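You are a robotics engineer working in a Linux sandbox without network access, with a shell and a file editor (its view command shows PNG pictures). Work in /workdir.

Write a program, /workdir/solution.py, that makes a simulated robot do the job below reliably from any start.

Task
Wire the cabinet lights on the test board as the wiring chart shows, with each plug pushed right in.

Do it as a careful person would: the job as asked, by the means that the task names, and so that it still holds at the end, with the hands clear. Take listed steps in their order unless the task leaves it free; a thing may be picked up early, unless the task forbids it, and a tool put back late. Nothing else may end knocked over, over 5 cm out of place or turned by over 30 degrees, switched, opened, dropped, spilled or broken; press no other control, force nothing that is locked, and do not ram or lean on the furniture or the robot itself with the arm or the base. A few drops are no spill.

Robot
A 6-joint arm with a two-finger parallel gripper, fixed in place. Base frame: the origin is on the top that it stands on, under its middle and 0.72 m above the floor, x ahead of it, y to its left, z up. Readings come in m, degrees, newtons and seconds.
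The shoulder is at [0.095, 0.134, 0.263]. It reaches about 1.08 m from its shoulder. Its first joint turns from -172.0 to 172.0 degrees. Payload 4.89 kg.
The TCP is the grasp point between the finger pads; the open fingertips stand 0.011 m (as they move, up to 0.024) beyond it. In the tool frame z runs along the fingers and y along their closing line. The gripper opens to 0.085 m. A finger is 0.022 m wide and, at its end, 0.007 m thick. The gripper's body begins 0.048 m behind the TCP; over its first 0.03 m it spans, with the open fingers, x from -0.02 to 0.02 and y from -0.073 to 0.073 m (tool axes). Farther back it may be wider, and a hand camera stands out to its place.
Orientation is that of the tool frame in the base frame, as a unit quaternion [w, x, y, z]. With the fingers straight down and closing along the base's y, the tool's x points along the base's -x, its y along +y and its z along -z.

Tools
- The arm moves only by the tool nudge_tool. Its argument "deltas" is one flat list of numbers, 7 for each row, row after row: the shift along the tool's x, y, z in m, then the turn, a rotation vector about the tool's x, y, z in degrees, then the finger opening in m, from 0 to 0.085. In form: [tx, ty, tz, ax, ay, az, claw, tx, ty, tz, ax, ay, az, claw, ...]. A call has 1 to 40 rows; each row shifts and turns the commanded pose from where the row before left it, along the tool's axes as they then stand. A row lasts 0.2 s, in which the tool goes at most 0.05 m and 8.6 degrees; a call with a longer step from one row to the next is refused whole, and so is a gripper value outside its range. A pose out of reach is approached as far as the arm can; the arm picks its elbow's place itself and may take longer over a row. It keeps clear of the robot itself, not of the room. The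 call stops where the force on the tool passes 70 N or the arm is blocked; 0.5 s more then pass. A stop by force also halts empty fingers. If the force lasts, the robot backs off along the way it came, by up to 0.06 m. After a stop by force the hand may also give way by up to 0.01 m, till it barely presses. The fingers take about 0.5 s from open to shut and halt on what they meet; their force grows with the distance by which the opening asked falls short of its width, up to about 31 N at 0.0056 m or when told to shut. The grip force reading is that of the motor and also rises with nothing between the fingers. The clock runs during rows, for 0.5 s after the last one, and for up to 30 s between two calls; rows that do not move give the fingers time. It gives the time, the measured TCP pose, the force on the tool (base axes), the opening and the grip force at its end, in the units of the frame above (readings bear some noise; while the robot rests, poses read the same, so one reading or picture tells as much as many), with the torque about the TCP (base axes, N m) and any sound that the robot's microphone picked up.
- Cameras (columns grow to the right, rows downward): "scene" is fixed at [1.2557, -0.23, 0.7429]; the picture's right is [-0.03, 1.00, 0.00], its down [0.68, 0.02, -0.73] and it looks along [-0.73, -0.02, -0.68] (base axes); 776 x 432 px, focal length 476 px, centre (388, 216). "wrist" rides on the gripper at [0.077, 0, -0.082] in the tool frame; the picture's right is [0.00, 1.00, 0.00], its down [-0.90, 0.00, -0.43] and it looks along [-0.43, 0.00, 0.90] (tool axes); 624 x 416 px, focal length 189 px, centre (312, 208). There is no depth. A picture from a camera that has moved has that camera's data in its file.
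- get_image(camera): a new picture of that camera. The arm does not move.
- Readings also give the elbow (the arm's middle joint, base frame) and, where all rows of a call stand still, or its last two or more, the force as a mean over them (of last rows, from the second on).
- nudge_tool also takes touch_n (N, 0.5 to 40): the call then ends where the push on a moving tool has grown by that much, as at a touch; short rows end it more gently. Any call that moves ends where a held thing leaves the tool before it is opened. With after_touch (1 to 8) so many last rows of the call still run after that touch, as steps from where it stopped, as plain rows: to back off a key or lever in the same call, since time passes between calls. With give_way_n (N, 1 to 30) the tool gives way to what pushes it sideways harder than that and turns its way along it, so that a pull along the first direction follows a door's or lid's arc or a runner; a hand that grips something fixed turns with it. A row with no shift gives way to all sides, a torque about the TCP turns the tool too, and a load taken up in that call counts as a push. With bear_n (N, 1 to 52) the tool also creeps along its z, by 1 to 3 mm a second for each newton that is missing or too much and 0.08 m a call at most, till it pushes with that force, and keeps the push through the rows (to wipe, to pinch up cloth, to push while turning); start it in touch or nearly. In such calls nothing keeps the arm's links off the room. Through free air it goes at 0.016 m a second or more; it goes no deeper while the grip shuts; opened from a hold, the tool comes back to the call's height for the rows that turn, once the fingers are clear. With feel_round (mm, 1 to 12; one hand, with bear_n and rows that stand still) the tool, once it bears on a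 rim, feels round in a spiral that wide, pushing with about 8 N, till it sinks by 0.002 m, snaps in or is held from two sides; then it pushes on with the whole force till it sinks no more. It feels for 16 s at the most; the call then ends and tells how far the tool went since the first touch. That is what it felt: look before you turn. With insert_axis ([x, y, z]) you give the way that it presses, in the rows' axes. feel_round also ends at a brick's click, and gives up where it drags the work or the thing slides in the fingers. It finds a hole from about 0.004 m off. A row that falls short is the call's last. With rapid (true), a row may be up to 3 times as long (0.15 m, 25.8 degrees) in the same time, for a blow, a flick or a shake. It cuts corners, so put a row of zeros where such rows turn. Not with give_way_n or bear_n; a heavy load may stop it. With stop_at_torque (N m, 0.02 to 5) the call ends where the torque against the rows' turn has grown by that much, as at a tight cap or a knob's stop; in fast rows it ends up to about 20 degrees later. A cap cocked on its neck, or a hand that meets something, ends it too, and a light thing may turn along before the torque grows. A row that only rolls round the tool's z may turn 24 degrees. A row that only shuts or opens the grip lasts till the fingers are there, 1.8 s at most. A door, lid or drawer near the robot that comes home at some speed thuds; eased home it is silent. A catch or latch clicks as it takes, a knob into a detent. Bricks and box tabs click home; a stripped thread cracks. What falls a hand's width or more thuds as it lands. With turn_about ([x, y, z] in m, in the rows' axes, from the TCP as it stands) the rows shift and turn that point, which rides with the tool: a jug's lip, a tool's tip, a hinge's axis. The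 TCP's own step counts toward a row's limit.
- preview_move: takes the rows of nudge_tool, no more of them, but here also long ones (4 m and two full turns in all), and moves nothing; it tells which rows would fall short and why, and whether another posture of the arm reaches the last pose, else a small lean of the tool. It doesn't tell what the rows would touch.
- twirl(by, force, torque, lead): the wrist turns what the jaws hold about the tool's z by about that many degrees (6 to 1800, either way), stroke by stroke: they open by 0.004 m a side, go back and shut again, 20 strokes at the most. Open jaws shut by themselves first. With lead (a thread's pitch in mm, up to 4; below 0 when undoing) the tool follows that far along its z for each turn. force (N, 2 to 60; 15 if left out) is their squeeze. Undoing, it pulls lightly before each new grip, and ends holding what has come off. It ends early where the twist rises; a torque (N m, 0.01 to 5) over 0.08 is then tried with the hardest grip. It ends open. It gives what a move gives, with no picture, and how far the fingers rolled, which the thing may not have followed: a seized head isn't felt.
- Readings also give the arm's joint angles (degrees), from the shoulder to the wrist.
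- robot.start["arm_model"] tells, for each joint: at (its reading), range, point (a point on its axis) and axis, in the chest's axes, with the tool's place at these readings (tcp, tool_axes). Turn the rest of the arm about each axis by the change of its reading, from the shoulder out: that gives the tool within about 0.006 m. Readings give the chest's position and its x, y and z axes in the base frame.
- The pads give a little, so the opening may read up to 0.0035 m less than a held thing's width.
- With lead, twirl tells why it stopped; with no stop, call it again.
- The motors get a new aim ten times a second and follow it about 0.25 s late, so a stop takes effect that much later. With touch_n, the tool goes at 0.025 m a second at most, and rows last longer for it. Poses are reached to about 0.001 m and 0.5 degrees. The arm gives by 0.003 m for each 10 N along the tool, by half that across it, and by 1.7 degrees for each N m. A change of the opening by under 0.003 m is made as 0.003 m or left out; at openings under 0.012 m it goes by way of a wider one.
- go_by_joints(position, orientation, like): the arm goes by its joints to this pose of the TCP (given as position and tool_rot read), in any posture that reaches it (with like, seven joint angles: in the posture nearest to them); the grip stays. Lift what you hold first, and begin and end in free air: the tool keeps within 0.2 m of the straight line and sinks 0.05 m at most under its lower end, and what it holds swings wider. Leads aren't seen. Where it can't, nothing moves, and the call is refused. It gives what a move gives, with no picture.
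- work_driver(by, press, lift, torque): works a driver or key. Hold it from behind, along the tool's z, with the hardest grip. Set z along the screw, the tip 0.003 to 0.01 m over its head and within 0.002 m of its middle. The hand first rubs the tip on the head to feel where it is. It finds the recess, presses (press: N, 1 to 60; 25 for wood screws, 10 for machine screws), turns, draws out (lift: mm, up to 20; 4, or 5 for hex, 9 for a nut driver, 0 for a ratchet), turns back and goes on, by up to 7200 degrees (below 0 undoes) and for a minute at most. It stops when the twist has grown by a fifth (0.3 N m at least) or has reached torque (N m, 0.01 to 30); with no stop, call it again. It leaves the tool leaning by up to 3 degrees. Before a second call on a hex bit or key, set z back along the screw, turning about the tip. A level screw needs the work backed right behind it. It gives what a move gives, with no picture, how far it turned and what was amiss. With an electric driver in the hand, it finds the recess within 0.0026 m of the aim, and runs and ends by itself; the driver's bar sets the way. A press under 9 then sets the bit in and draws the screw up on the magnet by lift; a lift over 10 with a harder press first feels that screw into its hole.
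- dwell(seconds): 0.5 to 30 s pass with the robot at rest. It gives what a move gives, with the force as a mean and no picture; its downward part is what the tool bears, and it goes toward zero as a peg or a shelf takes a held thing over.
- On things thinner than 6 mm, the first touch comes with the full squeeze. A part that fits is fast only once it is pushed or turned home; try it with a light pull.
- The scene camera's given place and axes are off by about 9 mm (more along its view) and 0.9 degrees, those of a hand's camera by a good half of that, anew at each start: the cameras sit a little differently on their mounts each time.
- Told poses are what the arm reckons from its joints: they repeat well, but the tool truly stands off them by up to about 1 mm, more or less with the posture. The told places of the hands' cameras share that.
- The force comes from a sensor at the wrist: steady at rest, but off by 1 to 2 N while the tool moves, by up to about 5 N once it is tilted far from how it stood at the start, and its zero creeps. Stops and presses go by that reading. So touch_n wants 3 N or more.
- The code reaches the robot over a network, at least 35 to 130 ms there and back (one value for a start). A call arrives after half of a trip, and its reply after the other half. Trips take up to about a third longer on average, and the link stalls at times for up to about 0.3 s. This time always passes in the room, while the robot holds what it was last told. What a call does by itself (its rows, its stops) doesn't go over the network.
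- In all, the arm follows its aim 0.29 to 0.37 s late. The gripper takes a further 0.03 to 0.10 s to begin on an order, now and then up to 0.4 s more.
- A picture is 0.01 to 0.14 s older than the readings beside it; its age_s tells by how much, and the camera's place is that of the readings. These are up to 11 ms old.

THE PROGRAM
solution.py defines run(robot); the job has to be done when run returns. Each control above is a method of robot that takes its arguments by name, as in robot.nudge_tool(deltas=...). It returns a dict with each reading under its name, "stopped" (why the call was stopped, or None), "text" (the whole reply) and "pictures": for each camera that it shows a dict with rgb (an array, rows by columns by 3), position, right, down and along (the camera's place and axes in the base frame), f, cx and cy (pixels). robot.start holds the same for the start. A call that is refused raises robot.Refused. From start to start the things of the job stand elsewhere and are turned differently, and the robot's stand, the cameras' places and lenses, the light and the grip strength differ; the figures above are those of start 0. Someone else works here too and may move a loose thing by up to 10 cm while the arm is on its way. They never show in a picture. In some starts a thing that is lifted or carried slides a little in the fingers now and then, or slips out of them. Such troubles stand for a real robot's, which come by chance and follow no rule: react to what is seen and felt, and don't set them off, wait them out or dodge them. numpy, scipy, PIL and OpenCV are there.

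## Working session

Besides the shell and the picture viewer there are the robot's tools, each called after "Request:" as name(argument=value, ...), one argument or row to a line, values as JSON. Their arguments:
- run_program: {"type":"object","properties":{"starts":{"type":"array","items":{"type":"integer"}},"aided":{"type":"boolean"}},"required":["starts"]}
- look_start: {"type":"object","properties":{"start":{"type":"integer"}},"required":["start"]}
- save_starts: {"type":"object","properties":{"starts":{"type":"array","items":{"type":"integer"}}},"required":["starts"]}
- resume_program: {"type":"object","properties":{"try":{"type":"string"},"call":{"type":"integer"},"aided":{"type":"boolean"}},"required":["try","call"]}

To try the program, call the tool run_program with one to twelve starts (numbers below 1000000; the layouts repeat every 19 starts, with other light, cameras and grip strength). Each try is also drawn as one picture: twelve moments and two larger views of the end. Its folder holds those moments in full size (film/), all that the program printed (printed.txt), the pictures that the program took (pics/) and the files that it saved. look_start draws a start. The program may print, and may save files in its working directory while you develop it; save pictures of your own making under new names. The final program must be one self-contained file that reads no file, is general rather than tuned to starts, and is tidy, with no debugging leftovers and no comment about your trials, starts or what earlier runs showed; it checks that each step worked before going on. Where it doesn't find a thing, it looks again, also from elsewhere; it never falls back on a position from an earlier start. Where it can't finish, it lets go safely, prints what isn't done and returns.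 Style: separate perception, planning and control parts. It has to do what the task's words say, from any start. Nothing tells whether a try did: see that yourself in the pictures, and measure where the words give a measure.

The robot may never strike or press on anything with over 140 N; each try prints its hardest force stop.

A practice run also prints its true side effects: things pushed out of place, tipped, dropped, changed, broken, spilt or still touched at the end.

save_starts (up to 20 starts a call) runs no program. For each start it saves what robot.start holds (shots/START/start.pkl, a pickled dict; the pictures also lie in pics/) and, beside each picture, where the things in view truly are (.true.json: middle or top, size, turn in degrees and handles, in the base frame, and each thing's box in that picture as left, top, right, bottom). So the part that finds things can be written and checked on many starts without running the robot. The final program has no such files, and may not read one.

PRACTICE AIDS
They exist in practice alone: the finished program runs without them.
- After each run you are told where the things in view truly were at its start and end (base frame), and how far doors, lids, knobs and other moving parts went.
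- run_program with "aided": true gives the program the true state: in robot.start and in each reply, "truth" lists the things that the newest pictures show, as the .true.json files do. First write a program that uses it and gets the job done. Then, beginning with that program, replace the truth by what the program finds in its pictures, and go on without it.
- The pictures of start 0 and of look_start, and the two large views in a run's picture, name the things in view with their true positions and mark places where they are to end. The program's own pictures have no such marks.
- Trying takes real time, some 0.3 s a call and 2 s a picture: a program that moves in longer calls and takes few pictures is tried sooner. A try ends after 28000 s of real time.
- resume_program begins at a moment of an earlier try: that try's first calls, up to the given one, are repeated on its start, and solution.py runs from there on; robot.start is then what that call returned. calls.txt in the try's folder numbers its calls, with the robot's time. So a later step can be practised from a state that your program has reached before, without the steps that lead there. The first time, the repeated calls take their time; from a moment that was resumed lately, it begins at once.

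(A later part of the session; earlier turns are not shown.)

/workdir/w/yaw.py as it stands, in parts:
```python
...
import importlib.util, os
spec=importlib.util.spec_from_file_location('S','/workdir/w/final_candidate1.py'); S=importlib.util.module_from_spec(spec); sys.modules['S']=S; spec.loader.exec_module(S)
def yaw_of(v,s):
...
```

```bash
cd /workdir && sed -i 's#/workdir/w/final_candidate1.py#/workdir/w/final_candidate2.py#' w/yaw.py && cp solution.py w/final_candidate2.py && python3 w/rep.py 2>&1 | tail -40
```

```text
379 [('black', [45.0, -54.0], -8, 0.14, 9, 'plug')]
   close [([44.0, -54.0, 6.0], -10, 0.07, None), ([44.0, -54.0, 6.0], -10, 0.07, None)]
   tug [ 0.126 -0.068] 1 [0.04 0.  ] 21
399 []
401 []
403 [('black', [43.0, -59.0], -15, 0.49, 23, 'plug')]
405 [('black', [43.0, -56.0], -8, 0.0, 3, 'plug')]
407 [('black', [43.0, -56.0], -8, 0.0, 3, 'plug')]
   close [([38.0, -58.0, 11.0], -4, 0.04, None), ([42.0, -58.0, 9.0], -12, 0.06, None)]
   tug [ 0.121 -0.067] -9 [ 0.039 -0.007] 21
427 [('black', [43.0, -61.0], 7, 0.38, 9, 'plug')]
   close []
   tug [ 0.125 -0.065] 3 [0.04  0.002] 21
434 [('black', [45.0, -61.0], 7, 0.43, 11, 'plug')]
   close [([36.0, -59.0, 11.0], -6, 0.02, None), ([38.0, -59.0, 10.0], -5, 0.02, None)]
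   tug [ 0.127 -0.065] -1 [ 0.04  -0.001] 21
442 [('black', [45.0, -60.0], 7, 0.35, 9, 'plug')]
   close [([37.0, -59.0, 10.0], -6, 0.02, None)]
   tug [ 0.131 -0.065] 9 [0.04  0.006] 21
449 [('black', [45.0, -60.0], 7, 0.43, 11, 'plug')]
   close []
   tug [ 0.123 -0.064] -5 [ 0.04  -0.003] 21
456 [('black', [45.0, -61.0], 7, 0.33, 8, 'plug')]
   close [([36.0, -59.0, 11.0], -6, 0.02, None), ([38.0, -59.0, 10.0], -6, 0.02, None)]
   tug [ 0.131 -0.065] 4 [0.04  0.003] 21
463 [('black', [45.0, -61.0], 7, 0.43, 10, 'plug')]
466 [('black', [45.0, -61.0], 7, 0.43, 10, 'plug')]
468 []
470 []
472 []
474 []
476 []
```

Request:
run_program(
  starts=[246,228,234,239,230,235,236,243,245,229],
)

```text
start 246: the program ran to its end; ended at 655 s after 450 calls; force stops 0; side effects: none; picture: runs/032_start246/film.png
truly, at the start (base frame, m): white lead middle [0.297, 0.209, 0.002]; white plug middle [0.21, 0.171, 0.006], turned 95.0 degrees; white plug middle [0.204, 0.231, 0.006], turned 95.0 degrees; white lead middle [0.332, 0.339, 0.002]; white plug middle [0.261, 0.275, 0.006], turned 114.0 degrees; white plug middle [0.237, 0.33, 0.006], turned 114.0 degrees; white lead middle [0.307, 0.46, 0.002]; white plug middle [0.254, 0.392, 0.006], turned 115.0 degrees; white plug middle [0.206, 0.436, 0.006], turned 120.0 degrees; black lead middle [0.323, 0.486, 0.004]; black plug middle [0.227, 0.486, 0.007], turned 71.0 degrees; black plug middle [0.247, 0.543, 0.006], turned 73.0 degrees; blue lead middle [0.348, 0.675, 0.002]; blue plug middle [0.26, 0.634, 0.006], turned 97.0 degrees; blue plug middle [0.252, 0.693, 0.006], turned 97.0 degrees; white lead middle [0.333, 0.779, 0.002]
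truly, at the end (base frame, m): white plug middle [0.153, 0.341, 0.026], turned 90.0 degrees; white lead middle [0.237, 0.453, 0.013]; white plug middle [0.153, 0.379, 0.026], turned 91.0 degrees; white plug middle [0.153, 0.528, 0.026], turned 89.0 degrees; black lead middle [0.24, 0.504, 0.014]; black plug middle [0.153, 0.566, 0.026], turned 90.0 degrees; blue lead middle [0.241, 0.66, 0.013]; blue plug middle [0.151, 0.604, 0.026], turned 90.0 degrees; blue plug middle [0.151, 0.715, 0.026], turned 90.0 degrees; white lead middle [0.238, 0.714, 0.015]; white plug middle [0.153, 0.642, 0.026], turned 90.0 degrees; white plug middle [0.153, 0.786, 0.026], turned 90.0 degrees; white lead middle [0.242, 0.852, 0.014]; white plug middle [0.153, 0.824, 0.026], turned 90.0 degrees; white plug middle [0.153, 0.881, 0.026], turned 90.0 degrees
All leads are plugged in as the chart shows.

start 228: the program ran to its end; ended at 839 s after 535 calls; force stops 0; side effects: none; picture: runs/032_start228/film.png
truly, at the start (base frame, m): white lead middle [0.883, -0.418, 0.002]; white plug middle [0.812, -0.481, 0.006], turned 114.0 degrees; white plug middle [0.788, -0.426, 0.006], turned 114.0 degrees; white lead middle [0.784, -0.46, 0.008]; white plug middle [0.703, -0.507, 0.006], turned 100.0 degrees; white plug middle [0.693, -0.448, 0.006], turned 100.0 degrees; white lead middle [0.671, -0.339, 0.002]; white plug middle [0.599, -0.401, 0.006], turned 112.0 degrees; white plug middle [0.577, -0.345, 0.006], turned 112.0 degrees; black lead middle [0.548, -0.163, 0.002]; black plug middle [0.558, -0.257, 0.006], turned 168.0 degrees; black plug middle [0.499, -0.245, 0.006], turned 168.0 degrees; blue lead middle [0.461, -0.136, 0.002]; blue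 plug middle [0.4, -0.212, 0.006], turned 123.0 degrees; blue plug middle [0.368, -0.162, 0.006], turned 123.0 degrees; white lead middle [0.507, -0.04, 0.003]
truly, at the end (base frame, m): white lead middle [0.76, -0.489, 0.014]; white plug middle [0.717, -0.571, 0.026], turned 135.0 degrees; white plug middle [0.677, -0.531, 0.026], turned 135.0 degrees; white lead middle [0.691, -0.421, 0.014]; white plug middle [0.65, -0.504, 0.026], turned 135.0 degrees; white plug middle [0.609, -0.464, 0.026], turned 135.0 degrees; white lead middle [0.59, -0.325, 0.013]; white plug middle [0.583, -0.437, 0.026], turned 135.0 degrees; white plug middle [0.477, -0.332, 0.026], turned 135.0 degrees; black lead middle [0.521, -0.287, 0.056]; black plug middle [0.532, -0.387, 0.026], turned 136.0 degrees; black plug middle [0.45, -0.305, 0.026], turned 135.0 degrees; blue lead middle [0.445, -0.176, 0.013]; blue plug middle [0.422, -0.28, 0.026], turned 135.0 degrees; blue plug middle [0.343, -0.201, 0.026], turned 135.0 degrees; white lead middle [0.406, -0.14, 0.013]
All leads are plugged in as the chart shows.

start 234: the program ran to its end; ended at 639 s after 425 calls; force stops 0; side effects: none; picture: runs/032_start234/film.png
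truly, at the start (base frame, m): white lead middle [0.36, 0.129, 0.002]; white plug middle [0.276, 0.084, 0.006], turned 100.0 degrees; white plug middle [0.266, 0.143, 0.006], turned 100.0 degrees; white lead middle [0.442, 0.326, 0.003]; white plug middle [0.349, 0.312, 0.006], turned 79.0 degrees; white plug middle [0.359, 0.371, 0.006], turned 80.0 degrees; white lead middle [0.37, 0.323, 0.002]; white plug middle [0.275, 0.315, 0.006], turned 76.0 degrees; white plug middle [0.29, 0.374, 0.006], turned 76.0 degrees; black lead middle [0.321, 0.472, 0.002]; black plug middle [0.232, 0.439, 0.006], turned 92.0 degrees; black plug middle [0.23, 0.499, 0.006], turned 92.0 degrees; blue lead middle [0.347, 0.625, 0.002]; blue plug middle [0.262, 0.578, 0.006], turned 101.0 degrees; blue plug middle [0.25, 0.636, 0.006], turned 101.0 degrees; white lead middle [0.395, 0.772, 0.002]
truly, at the end (base frame, m): white lead middle [0.292, 0.167, 0.014]; white plug middle [0.203, 0.139, 0.026], turned 90.0 degrees; white plug middle [0.203, 0.196, 0.026], turned 90.0 degrees; white lead middle [0.292, 0.262, 0.014]; white plug middle [0.203, 0.234, 0.026], turned 90.0 degrees; white plug middle [0.203, 0.291, 0.026], turned 90.0 degrees; white lead middle [0.288, 0.402, 0.016]; white plug middle [0.203, 0.329, 0.026], turned 90.0 degrees; white plug middle [0.203, 0.478, 0.026], turned 89.0 degrees; black lead middle [0.29, 0.458, 0.013]; black plug middle [0.203, 0.4, 0.026], turned 90.0 degrees; black plug middle [0.203, 0.516, 0.026], turned 90.0 degrees; blue lead middle [0.291, 0.609, 0.013]; blue plug middle [0.201, 0.554, 0.026], turned 90.0 degrees; blue plug middle [0.201, 0.665, 0.026], turned 90.0 degrees; white lead middle [0.288, 0.663, 0.015]
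All leads are plugged in as the chart shows.

start 239: the program ran to its end; ended at 816 s after 508 calls; force stops 0; side effects: none; picture: runs/032_start239/film.png
truly, at the start (base frame, m): white lead middle [0.391, 0.095, 0.002]; white plug middle [0.299, 0.114, 0.006], turned 60.0 degrees; white plug middle [0.327, 0.167, 0.006], turned 61.0 degrees; white lead middle [0.433, 0.262, 0.002]; white plug middle [0.347, 0.223, 0.006], turned 96.0 degrees; white plug middle [0.341, 0.282, 0.006], turned 96.0 degrees; white lead middle [0.453, 0.434, 0.003]; white plug middle [0.358, 0.43, 0.006], turned 74.0 degrees; white plug middle [0.376, 0.488, 0.007], turned 73.0 degrees; black lead middle [0.387, 0.509, 0.002]; black plug middle [0.295, 0.484, 0.006], turned 86.0 degrees; black plug middle [0.299, 0.544, 0.006], turned 86.0 degrees; blue lead middle [0.456, 0.639, 0.002]; blue plug middle [0.376, 0.585, 0.006], turned 106.0 degrees; blue plug middle [0.359, 0.642, 0.006], turned 106.0 degrees; white lead middle [0.387, 0.757, 0.002]
truly, at the end (base frame, m): white lead middle [0.342, 0.168, 0.014]; white plug middle [0.253, 0.139, 0.027], turned 90.0 degrees; white plug middle [0.253, 0.196, 0.026], turned 90.0 degrees; white lead middle [0.342, 0.262, 0.014]; white plug middle [0.253, 0.234, 0.026], turned 90.0 degrees; white lead middle [0.338, 0.401, 0.015]; white plug middle [0.253, 0.478, 0.026], turned 90.0 degrees; black lead middle [0.34, 0.452, 0.013]; black plug middle [0.253, 0.516, 0.026], turned 89.0 degrees; blue lead middle [0.341, 0.609, 0.013]; blue plug middle [0.251, 0.554, 0.026], turned 90.0 degrees; blue plug middle [0.251, 0.665, 0.026], turned 90.0 degrees; white lead middle [0.338, 0.663, 0.015]; white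 plug middle [0.253, 0.592, 0.026], turned 90.0 degrees; white plug middle [0.253, 0.736, 0.026], turned 90.0 degrees; white lead middle [0.342, 0.803, 0.012]
All leads are plugged in as the chart shows.

start 230: the program ran to its end; ended at 571 s after 399 calls; force stops 0; side effects: none; picture: runs/032_start230/film.png
truly, at the start (base frame, m): white lead middle [0.464, 0.125, 0.002]; white plug middle [0.375, 0.152, 0.006], turned 55.0 degrees; white plug middle [0.408, 0.202, 0.006], turned 51.0 degrees; white lead middle [0.47, 0.341, 0.002]; white plug middle [0.405, 0.272, 0.006], turned 118.0 degrees; white plug middle [0.377, 0.325, 0.006], turned 118.0 degrees; white lead middle [0.435, 0.446, 0.003]; white plug middle [0.355, 0.395, 0.006], turned 104.0 degrees; white plug middle [0.34, 0.453, 0.007], turned 104.0 degrees; black lead middle [0.417, 0.481, 0.003]; black plug middle [0.321, 0.499, 0.006], turned 61.0 degrees; black plug middle [0.354, 0.548, 0.006], turned 65.0 degrees; blue lead middle [0.456, 0.658, 0.002]; blue plug middle [0.361, 0.639, 0.006], turned 84.0 degrees; blue plug middle [0.368, 0.698, 0.006], turned 84.0 degrees; white lead middle [0.453, 0.773, 0.002]
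truly, at the end (base frame, m): white lead middle [0.342, 0.218, 0.014]; white plug middle [0.253, 0.189, 0.026], turned 90.0 degrees; white plug middle [0.253, 0.246, 0.026], turned 90.0 degrees; white lead middle [0.342, 0.313, 0.014]; white plug middle [0.253, 0.284, 0.027], turned 90.0 degrees; white plug middle [0.253, 0.341, 0.026], turned 90.0 degrees; white lead middle [0.338, 0.453, 0.014]; white plug middle [0.253, 0.379, 0.027], turned 90.0 degrees; white plug middle [0.253, 0.528, 0.027], turned 90.0 degrees; black lead middle [0.34, 0.508, 0.014]; black plug middle [0.253, 0.45, 0.027], turned 90.0 degrees; black plug middle [0.253, 0.566, 0.026], turned 90.0 degrees; blue lead middle [0.341, 0.659, 0.013]; blue plug middle [0.251, 0.604, 0.026], turned 90.0 degrees; blue plug middle [0.251, 0.715, 0.026], turned 90.0 degrees; white lead middle [0.338, 0.713, 0.015]
All leads are plugged in as the chart shows.

start 235: the simulator could not run this start; take another

start 236: the program ran to its end; ended at 693 s after 452 calls; force stops 0; side effects: none; picture: runs/032_start236/film.png
truly, at the start (base frame, m): white lead middle [0.459, 0.245, 0.002]; white plug middle [0.392, 0.177, 0.006], turned 117.0 degrees; white plug middle [0.365, 0.23, 0.006], turned 117.0 degrees; white lead middle [0.415, 0.35, 0.002]; white plug middle [0.349, 0.282, 0.006], turned 118.0 degrees; white plug middle [0.321, 0.335, 0.006], turned 118.0 degrees; white lead middle [0.445, 0.415, 0.004]; white plug middle [0.352, 0.432, 0.006], turned 59.0 degrees; white plug middle [0.38, 0.486, 0.006], turned 61.0 degrees; black lead middle [0.421, 0.559, 0.002]; black plug middle [0.327, 0.542, 0.006], turned 82.0 degrees; black plug middle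 [0.336, 0.602, 0.006], turned 82.0 degrees; blue lead middle [0.424, 0.655, 0.002]; blue plug middle [0.327, 0.656, 0.006], turned 72.0 degrees; blue plug middle [0.346, 0.713, 0.006], turned 72.0 degrees; white lead middle [0.498, 0.694, 0.003]
truly, at the end (base frame, m): white lead middle [0.342, 0.218, 0.014]; white plug middle [0.253, 0.189, 0.026], turned 90.0 degrees; white plug middle [0.253, 0.246, 0.026], turned 90.0 degrees; white lead middle [0.342, 0.314, 0.014]; white plug middle [0.253, 0.284, 0.026], turned 90.0 degrees; white plug middle [0.253, 0.341, 0.026], turned 90.0 degrees; white lead middle [0.337, 0.453, 0.013]; white plug middle [0.253, 0.379, 0.026], turned 90.0 degrees; white plug middle [0.253, 0.528, 0.026], turned 90.0 degrees; black lead middle [0.34, 0.507, 0.014]; black plug middle [0.253, 0.45, 0.026], turned 90.0 degrees; black plug middle [0.253, 0.566, 0.027], turned 90.0 degrees; blue lead middle [0.341, 0.66, 0.013]; blue plug middle [0.251, 0.604, 0.026], turned 91.0 degrees; blue plug middle [0.251, 0.715, 0.026], turned 89.0 degrees; white lead middle [0.338, 0.718, 0.015]
All leads are plugged in as the chart shows.

start 243: the program ran to its end; ended at 616 s after 429 calls; force stops 0; side effects: none; picture: runs/032_start243/film.png
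truly, at the start (base frame, m): white lead middle [0.389, 0.207, 0.002]; white plug middle [0.318, 0.143, 0.006], turned 113.0 degrees; white plug middle [0.295, 0.198, 0.006], turned 113.0 degrees; white lead middle [0.433, 0.327, 0.002]; white plug middle [0.348, 0.285, 0.006], turned 98.0 degrees; white plug middle [0.34, 0.344, 0.006], turned 98.0 degrees; white lead middle [0.437, 0.504, 0.003]; white plug middle [0.382, 0.424, 0.006], turned 126.0 degrees; white plug middle [0.348, 0.475, 0.007], turned 129.0 degrees; black lead middle [0.412, 0.554, 0.003]; black plug middle [0.324, 0.517, 0.006], turned 95.0 degrees; black plug middle [0.32, 0.576, 0.006], turned 93.0 degrees; blue lead middle [0.426, 0.737, 0.002]; blue plug middle [0.357, 0.669, 0.006], turned 116.0 degrees; blue plug middle [0.33, 0.722, 0.006], turned 116.0 degrees; white lead middle [0.45, 0.813, 0.004]
truly, at the end (base frame, m): white lead middle [0.341, 0.219, 0.014]; white plug middle [0.252, 0.189, 0.027], turned 90.0 degrees; white plug middle [0.252, 0.246, 0.026], turned 90.0 degrees; white lead middle [0.341, 0.313, 0.014]; white plug middle [0.251, 0.284, 0.026], turned 90.0 degrees; white plug middle [0.251, 0.341, 0.027], turned 90.0 degrees; white lead middle [0.336, 0.454, 0.015]; white plug middle [0.251, 0.379, 0.026], turned 90.0 degrees; white plug middle [0.251, 0.528, 0.026], turned 90.0 degrees; black lead middle [0.339, 0.508, 0.013]; black plug middle [0.251, 0.45, 0.026], turned 90.0 degrees; black plug middle [0.251, 0.566, 0.026], turned 90.0 degrees; blue lead middle [0.339, 0.659, 0.013]; blue plug middle [0.249, 0.604, 0.026], turned 90.0 degrees; blue plug middle [0.249, 0.715, 0.026], turned 90.0 degrees; white lead middle [0.336, 0.714, 0.015]
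All leads are plugged in as the chart shows.

start 245: the program ran to its end; ended at 784 s after 490 calls; force stops 0; side effects: none; picture: runs/032_start245/film.png
truly, at the start (base frame, m): white lead middle [0.36, 0.202, 0.002]; white plug middle [0.266, 0.188, 0.006], turned 80.0 degrees; white plug middle [0.276, 0.247, 0.006], turned 80.0 degrees; white lead middle [0.337, 0.348, 0.002]; white plug middle [0.251, 0.306, 0.006], turned 97.0 degrees; white plug middle [0.243, 0.366, 0.006], turned 97.0 degrees; white lead middle [0.388, 0.444, 0.002]; white plug middle [0.3, 0.41, 0.006], turned 93.0 degrees; white plug middle [0.297, 0.47, 0.006], turned 92.0 degrees; black lead middle [0.364, 0.525, 0.002]; black plug middle [0.271, 0.546, 0.006], turned 59.0 degrees; black plug middle [0.302, 0.597, 0.006], turned 59.0 degrees; blue lead middle [0.351, 0.656, 0.002]; blue plug middle [0.254, 0.642, 0.006], turned 81.0 degrees; blue plug middle [0.264, 0.701, 0.006], turned 81.0 degrees; white lead middle [0.355, 0.834, 0.002]
truly, at the end (base frame, m): white lead middle [0.29, 0.219, 0.014]; white plug middle [0.201, 0.189, 0.027], turned 90.0 degrees; white plug middle [0.201, 0.246, 0.026], turned 90.0 degrees; white lead middle [0.29, 0.313, 0.014]; white plug middle [0.201, 0.284, 0.026], turned 90.0 degrees; white plug middle [0.201, 0.341, 0.026], turned 90.0 degrees; white lead middle [0.285, 0.453, 0.012]; white plug middle [0.201, 0.379, 0.026], turned 90.0 degrees; white plug middle [0.201, 0.528, 0.025], turned 90.0 degrees; black lead middle [0.288, 0.508, 0.014]; black plug middle [0.201, 0.45, 0.026], turned 90.0 degrees; black plug middle [0.201, 0.566, 0.026], turned 90.0 degrees; blue lead middle [0.289, 0.659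, 0.013]; blue plug middle [0.199, 0.604, 0.026], turned 90.0 degrees; blue plug middle [0.199, 0.715, 0.026], turned 90.0 degrees; white lead middle [0.286, 0.714, 0.015]
All leads are plugged in as the chart shows.

start 229: the program ran to its end; ended at 670 s after 446 calls; force stops 0; side effects: none; picture: runs/032_start229/film.png
truly, at the start (base frame, m): white lead middle [0.446, 0.19, 0.002]; white plug middle [0.352, 0.173, 0.006], turned 82.0 degrees; white plug middle [0.361, 0.232, 0.006], turned 82.0 degrees; white lead middle [0.35, 0.265, 0.002]; white plug middle [0.259, 0.29, 0.006], turned 56.0 degrees; white plug middle [0.292, 0.34, 0.006], turned 56.0 degrees; white lead middle [0.341, 0.418, 0.002]; white plug middle [0.249, 0.394, 0.006], turned 86.0 degrees; white plug middle [0.253, 0.454, 0.006], turned 86.0 degrees; black lead middle [0.349, 0.586, 0.002]; black plug middle [0.273, 0.528, 0.006], turned 109.0 degrees; black plug middle [0.254, 0.585, 0.006], turned 109.0 degrees; blue lead middle [0.394, 0.639, 0.004]; blue plug middle [0.298, 0.648, 0.006], turned 65.0 degrees; blue plug middle [0.321, 0.704, 0.006], turned 67.0 degrees; white lead middle [0.401, 0.79, 0.002]
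truly, at the end (base frame, m): white lead middle [0.292, 0.209, 0.014]; white plug middle [0.203, 0.189, 0.026], turned 90.0 degrees; white plug middle [0.203, 0.246, 0.026], turned 90.0 degrees; white lead middle [0.293, 0.304, 0.013]; white plug middle [0.203, 0.283, 0.026], turned 88.0 degrees; white plug middle [0.203, 0.34, 0.026], turned 87.0 degrees; white lead middle [0.287, 0.452, 0.013]; white plug middle [0.203, 0.379, 0.026], turned 90.0 degrees; white plug middle [0.203, 0.528, 0.026], turned 90.0 degrees; black lead middle [0.29, 0.507, 0.014]; black plug middle [0.203, 0.45, 0.026], turned 90.0 degrees; black plug middle [0.203, 0.566, 0.027], turned 90.0 degrees; blue lead middle [0.29, 0.652, 0.012]; blue plug middle [0.201, 0.604, 0.026], turned 90.0 degrees; blue plug middle [0.201, 0.715, 0.026], turned 90.0 degrees; white lead middle [0.288, 0.713, 0.015]
All leads are plugged in as the chart shows.
```

```bash
cd /workdir && python3 w/ver.py runs/032_start246 runs/032_start228 runs/032_start234 runs/032_start239 runs/032_start230 && cp w/a.png w/a1.png && python3 w/ver.py runs/032_start236 runs/032_start243 runs/032_start245 runs/032_start229 && cp w/a.png w/a2.png
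```

```text
runs/032_start246 gap views 28 close 34 glances 20 gaps mm 0.1 -0.4 -0.4 -0.1 -0.3 -0.1 -0.4 0.2 -0.1 -0.2 -0.4 -0.1 -0.1 -0.5
runs/032_start228 gap views 28 close 44 glances 25 gaps mm -0.0 0.1 0.1 -0.1 -0.0 0.3 0.0 0.5 0.1 0.6 0.3 0.1 0.3 0.6
runs/032_start234 gap views 28 close 32 glances 19 gaps mm -0.3 -0.3 0.1 -0.0 -0.2 0.2 -0.2 0.1 -0.0 0.0 0.2 0.1 0.1 -0.0
runs/032_start239 gap views 28 close 40 glances 27 gaps mm 0.3 -0.0 0.0 -0.1 -0.3 0.3 -0.3 -0.0 0.3 -0.0 -0.1 0.0 -0.1 -0.3
runs/032_start230 gap views 28 close 28 glances 17 gaps mm 0.1 -0.3 -0.1 0.1 -0.2 0.6 0.1 0.0 0.2 -0.3 0.1 0.0 -0.2 -0.4
runs/032_start236 gap views 28 close 32 glances 23 gaps mm 0.3 0.4 -0.1 0.1 0.3 0.4 0.1 0.1 0.2 -0.1 0.1 -0.4 -0.5 -0.8
runs/032_start243 gap views 28 close 32 glances 19 gaps mm -0.4 -0.5 -0.2 0.1 -0.3 0.0 -0.5 0.2 0.4 -0.2 0.2 -0.3 -0.4 -0.4
runs/032_start245 gap views 29 close 38 glances 22 gaps mm 0.3 0.1 0.4 0.4 0.5 0.2 0.2 0.2 0.2 0.2 -0.2 0.0 -0.1 -0.5
runs/032_start229 gap views 28 close 32 glances 19 gaps mm -0.2 -0.5 -0.6 0.0 -0.4 0.0 -0.5 -0.1 -0.0 -0.1 0.1 -0.5 -0.4 -0.3
```

View /workdir/w/a1.png

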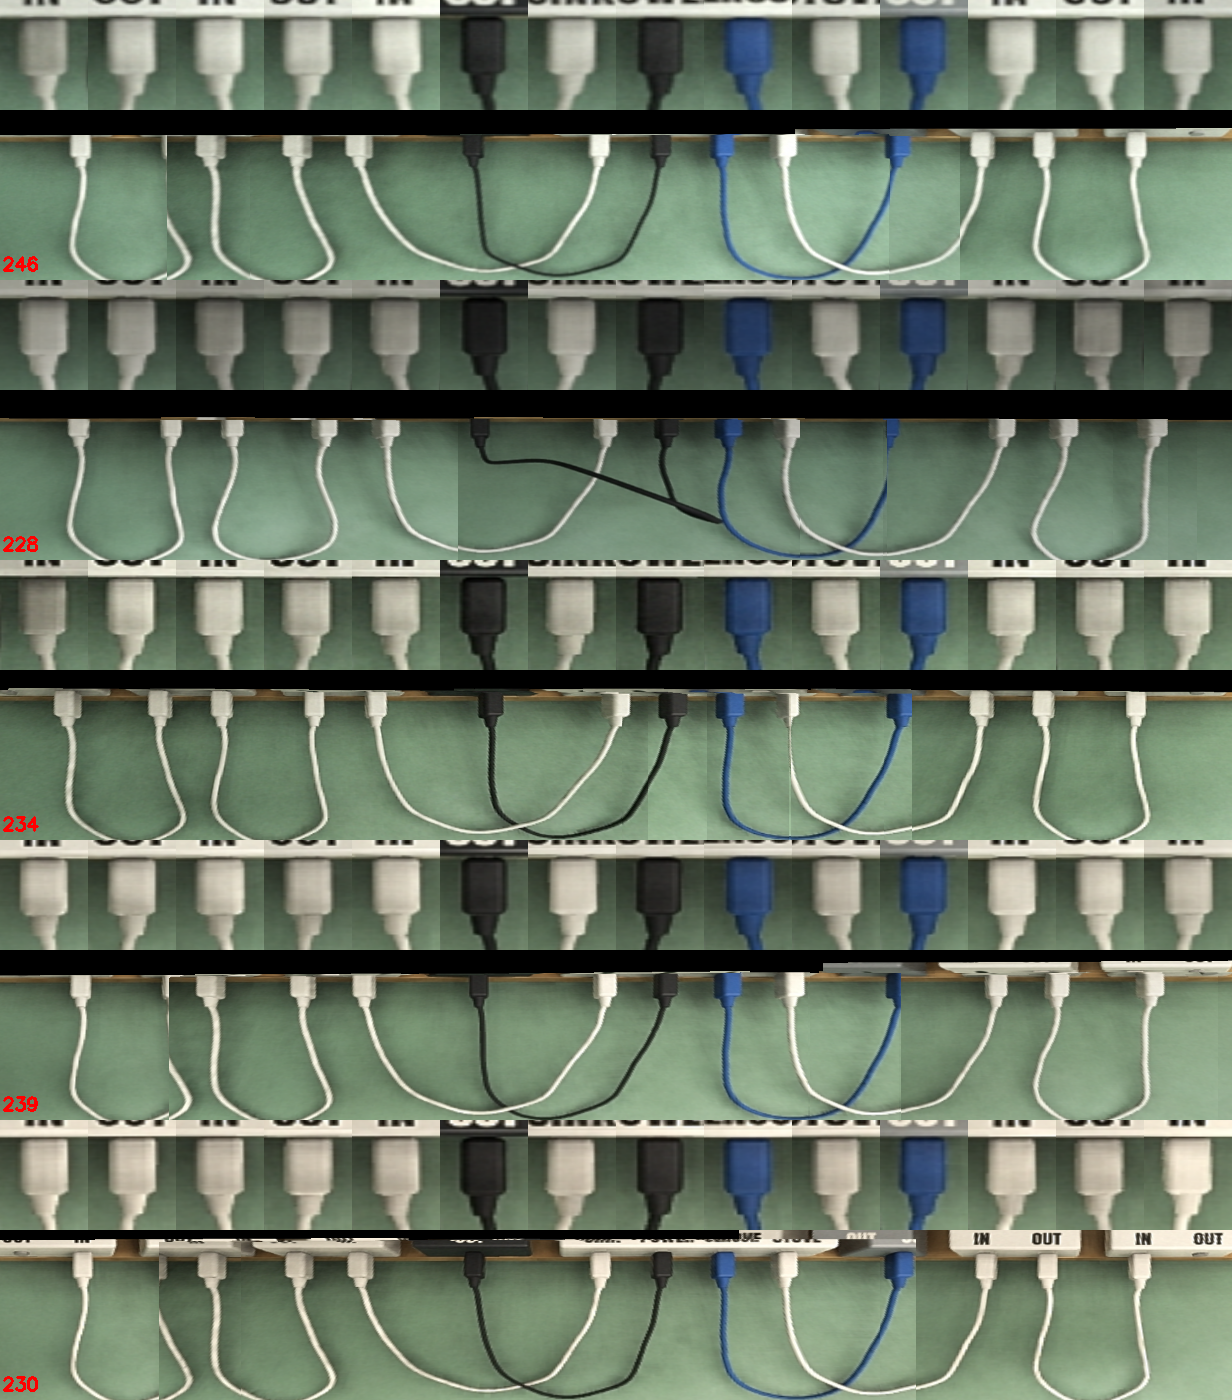

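View /workdir/w/a2.png

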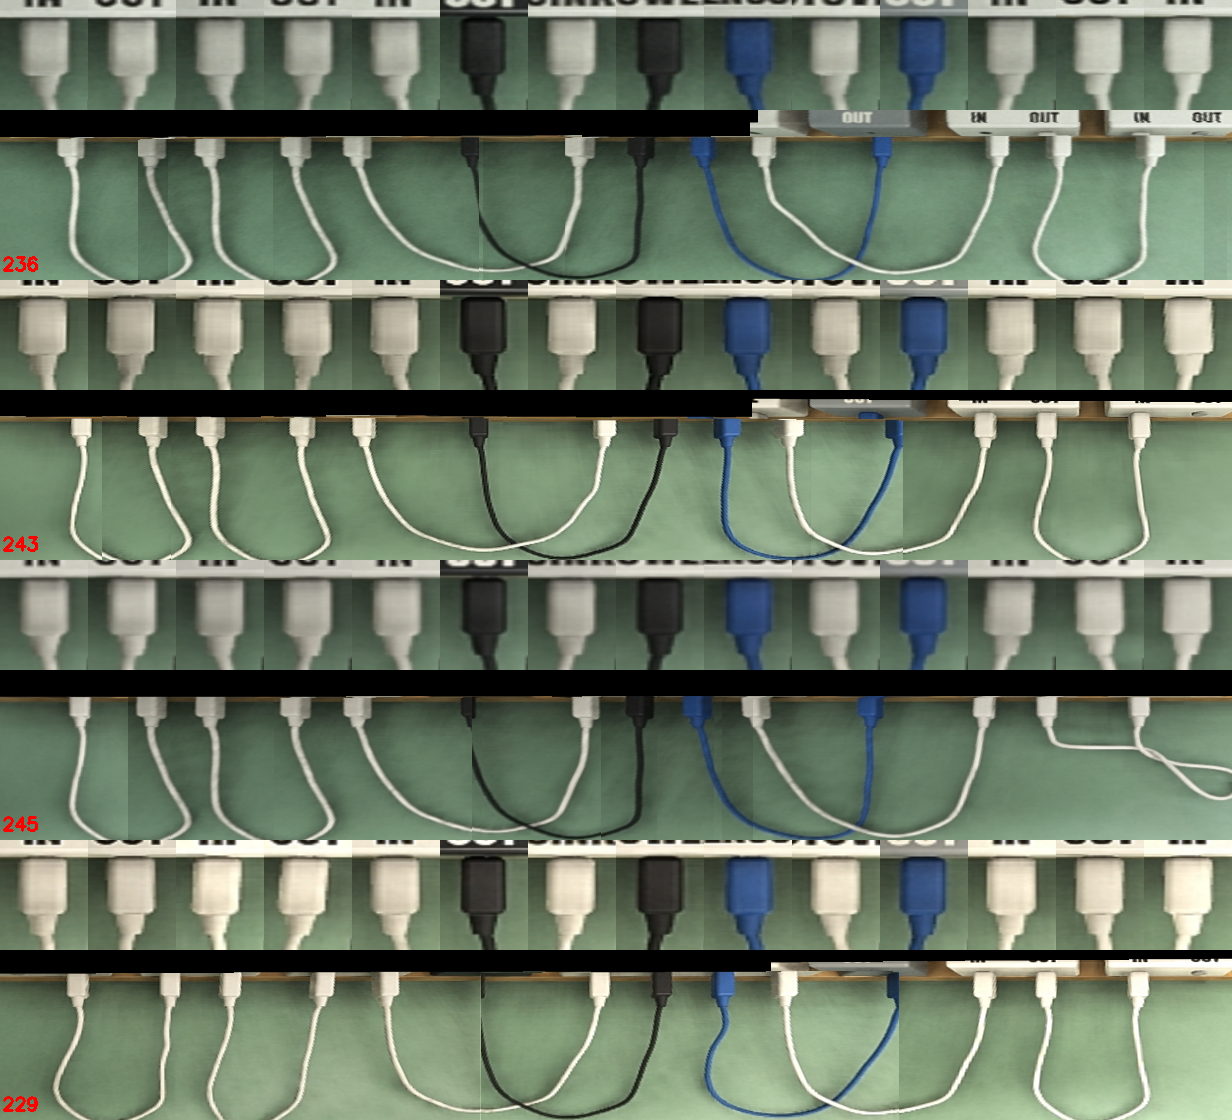

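```bash
cd /workdir && cat w/yaw2.py w/seq.py; python3 w/yaw2.py runs/032_start*
```

```text
from yaw import *
def pic(p):
    d=json.load(open(p)); d={k:np.array(v) if isinstance(v,list) else v for k,v in d.items()}
    d['rgb']=cv2.imread(p[:-4]+'png')[...,::-1].copy(); d['n']=int(os.path.basename(p).split('_')[0]); return d
ims=[]
for r in sys.argv[1:]:
    P=[pic(p) for p in sorted(glob.glob(r+'/pics/*wrist.json'),key=lambda p:int(os.path.basename(p).split('_')[0]))][1:]
    fr=S.spot_board(P[0],from_hand=True); m=S.fit_mount(P[1:5],fr); fr=S.fit_board(P[2:5],fr,m); out={}
    for p in P[5:]:
        v=S.View(p,fr,m); s=min(S.SOCKET_Y,key=lambda s:abs(S.SOCKET_Y[s]-v.place[1]))
        if abs(v.place[0])<0.015 and abs(v.place[2]-0.18)<0.02 and abs(v.place[1]-S.SOCKET_Y[s])<0.012 and v.axes[1,0]>0.85: out.setdefault(s,[]).append((p['n'],*yaw_of(v,s),v))
    med=np.median([l[-1][1] for l in out.values()])
    for s,l in out.items():
        if abs(l[-1][1]-med)>1.6:
            print(r,s,['call %d yaw %.1f y %.1f gap %.1f'%(i,a-med,o,1000*(S.socket_gap(v,s) or 0)) for i,a,o,v in l])
            for i,a,o,v in (l[0],l[-1]):
                y=S.SOCKET_Y[s]; im=bgr(v.sample(S.level_grid((-0.008,0.045),(y-0.016,y+0.016),0.032,0.00022))); cv2.putText(im,'%s %d'%(r.split('start')[1],i),(2,230),0,0.5,(0,0,255),1); ims.append(cv2.resize(im,(146,241)))
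mont(ims,8)
"""usage: seq.py run [first last] : the sequence of looks in a final-build run; draws glances between two calls"""
from yaw import *
def pic(p):
    d=json.load(open(p)); d={k:np.array(v) if isinstance(v,list) else v for k,v in d.items()}
    d['rgb']=cv2.imread(p[:-4]+'png')[...,::-1].copy(); d['n']=int(os.path.basename(p).split('_')[0]); return d
r=sys.argv[1]; ims=[]; txt=[]
P=[pic(p) for p in sorted(glob.glob(r+'/pics/*wrist.json'),key=lambda p:int(os.path.basename(p).split('_')[0]))][1:]
fr=S.spot_board(P[0],from_hand=True); m=S.fit_mount(P[1:5],fr); fr=S.fit_board(P[2:5],fr,m); prev=None
for p in P[5:]:
    v=S.View(p,fr,m); s=min(S.SOCKET_Y,key=lambda s:abs(S.SOCKET_Y[s]-v.place[1]))
    if abs(v.place[0])<0.015 and abs(v.place[2]-0.18)<0.02 and abs(v.place[1]-S.SOCKET_Y[s])<0.012 and v.axes[1,0]>0.85: txt.append('[%s]'%s); prev='s'
    elif v.place[2]>0.24:
        txt.append('g%d'%p['n'])
        if len(sys.argv)>2 and prev!='g' and int(sys.argv[2])<=p['n']<=int(sys.argv[3]):
            im=bgr(v.sample(S.level_grid((-0.02,0.26),(v.place[1]-0.18,v.place[1]+0.18),0.004,0.0011))); cv2.putText(im,str(p['n']),(2,245),0,0.6,(0,0,255),2); ims.append(cv2.resize(im,(327,254)))
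        prev='g'
    else: txt.append('c'); prev='c'
print(' '.join(txt[:-14]).replace('c c','C'))
if ims: mont(ims,4)
runs/032_start228 DIMMER power ['call 412 yaw -0.4 y -0.1 gap 0.2', 'call 573 yaw -1.6 y -0.1 gap 0.5']
runs/032_start229 B in ['call 50 yaw 0.2 y -0.3 gap -0.2', 'call 472 yaw -1.9 y -0.9 gap -0.6']
runs/032_start229 A out ['call 80 yaw -0.1 y -0.1 gap -0.1', 'call 474 yaw -3.2 y -1.2 gap 0.0']
runs/032_start245 D in ['call 352 yaw 0.5 y -0.0 gap -0.0', 'call 504 yaw -1.9 y -0.6 gap 0.0']
runs/032_start246 A in ['call 356 yaw -0.1 y 0.1 gap -0.1', 'call 478 yaw 2.0 y 0.2 gap -0.3']
```

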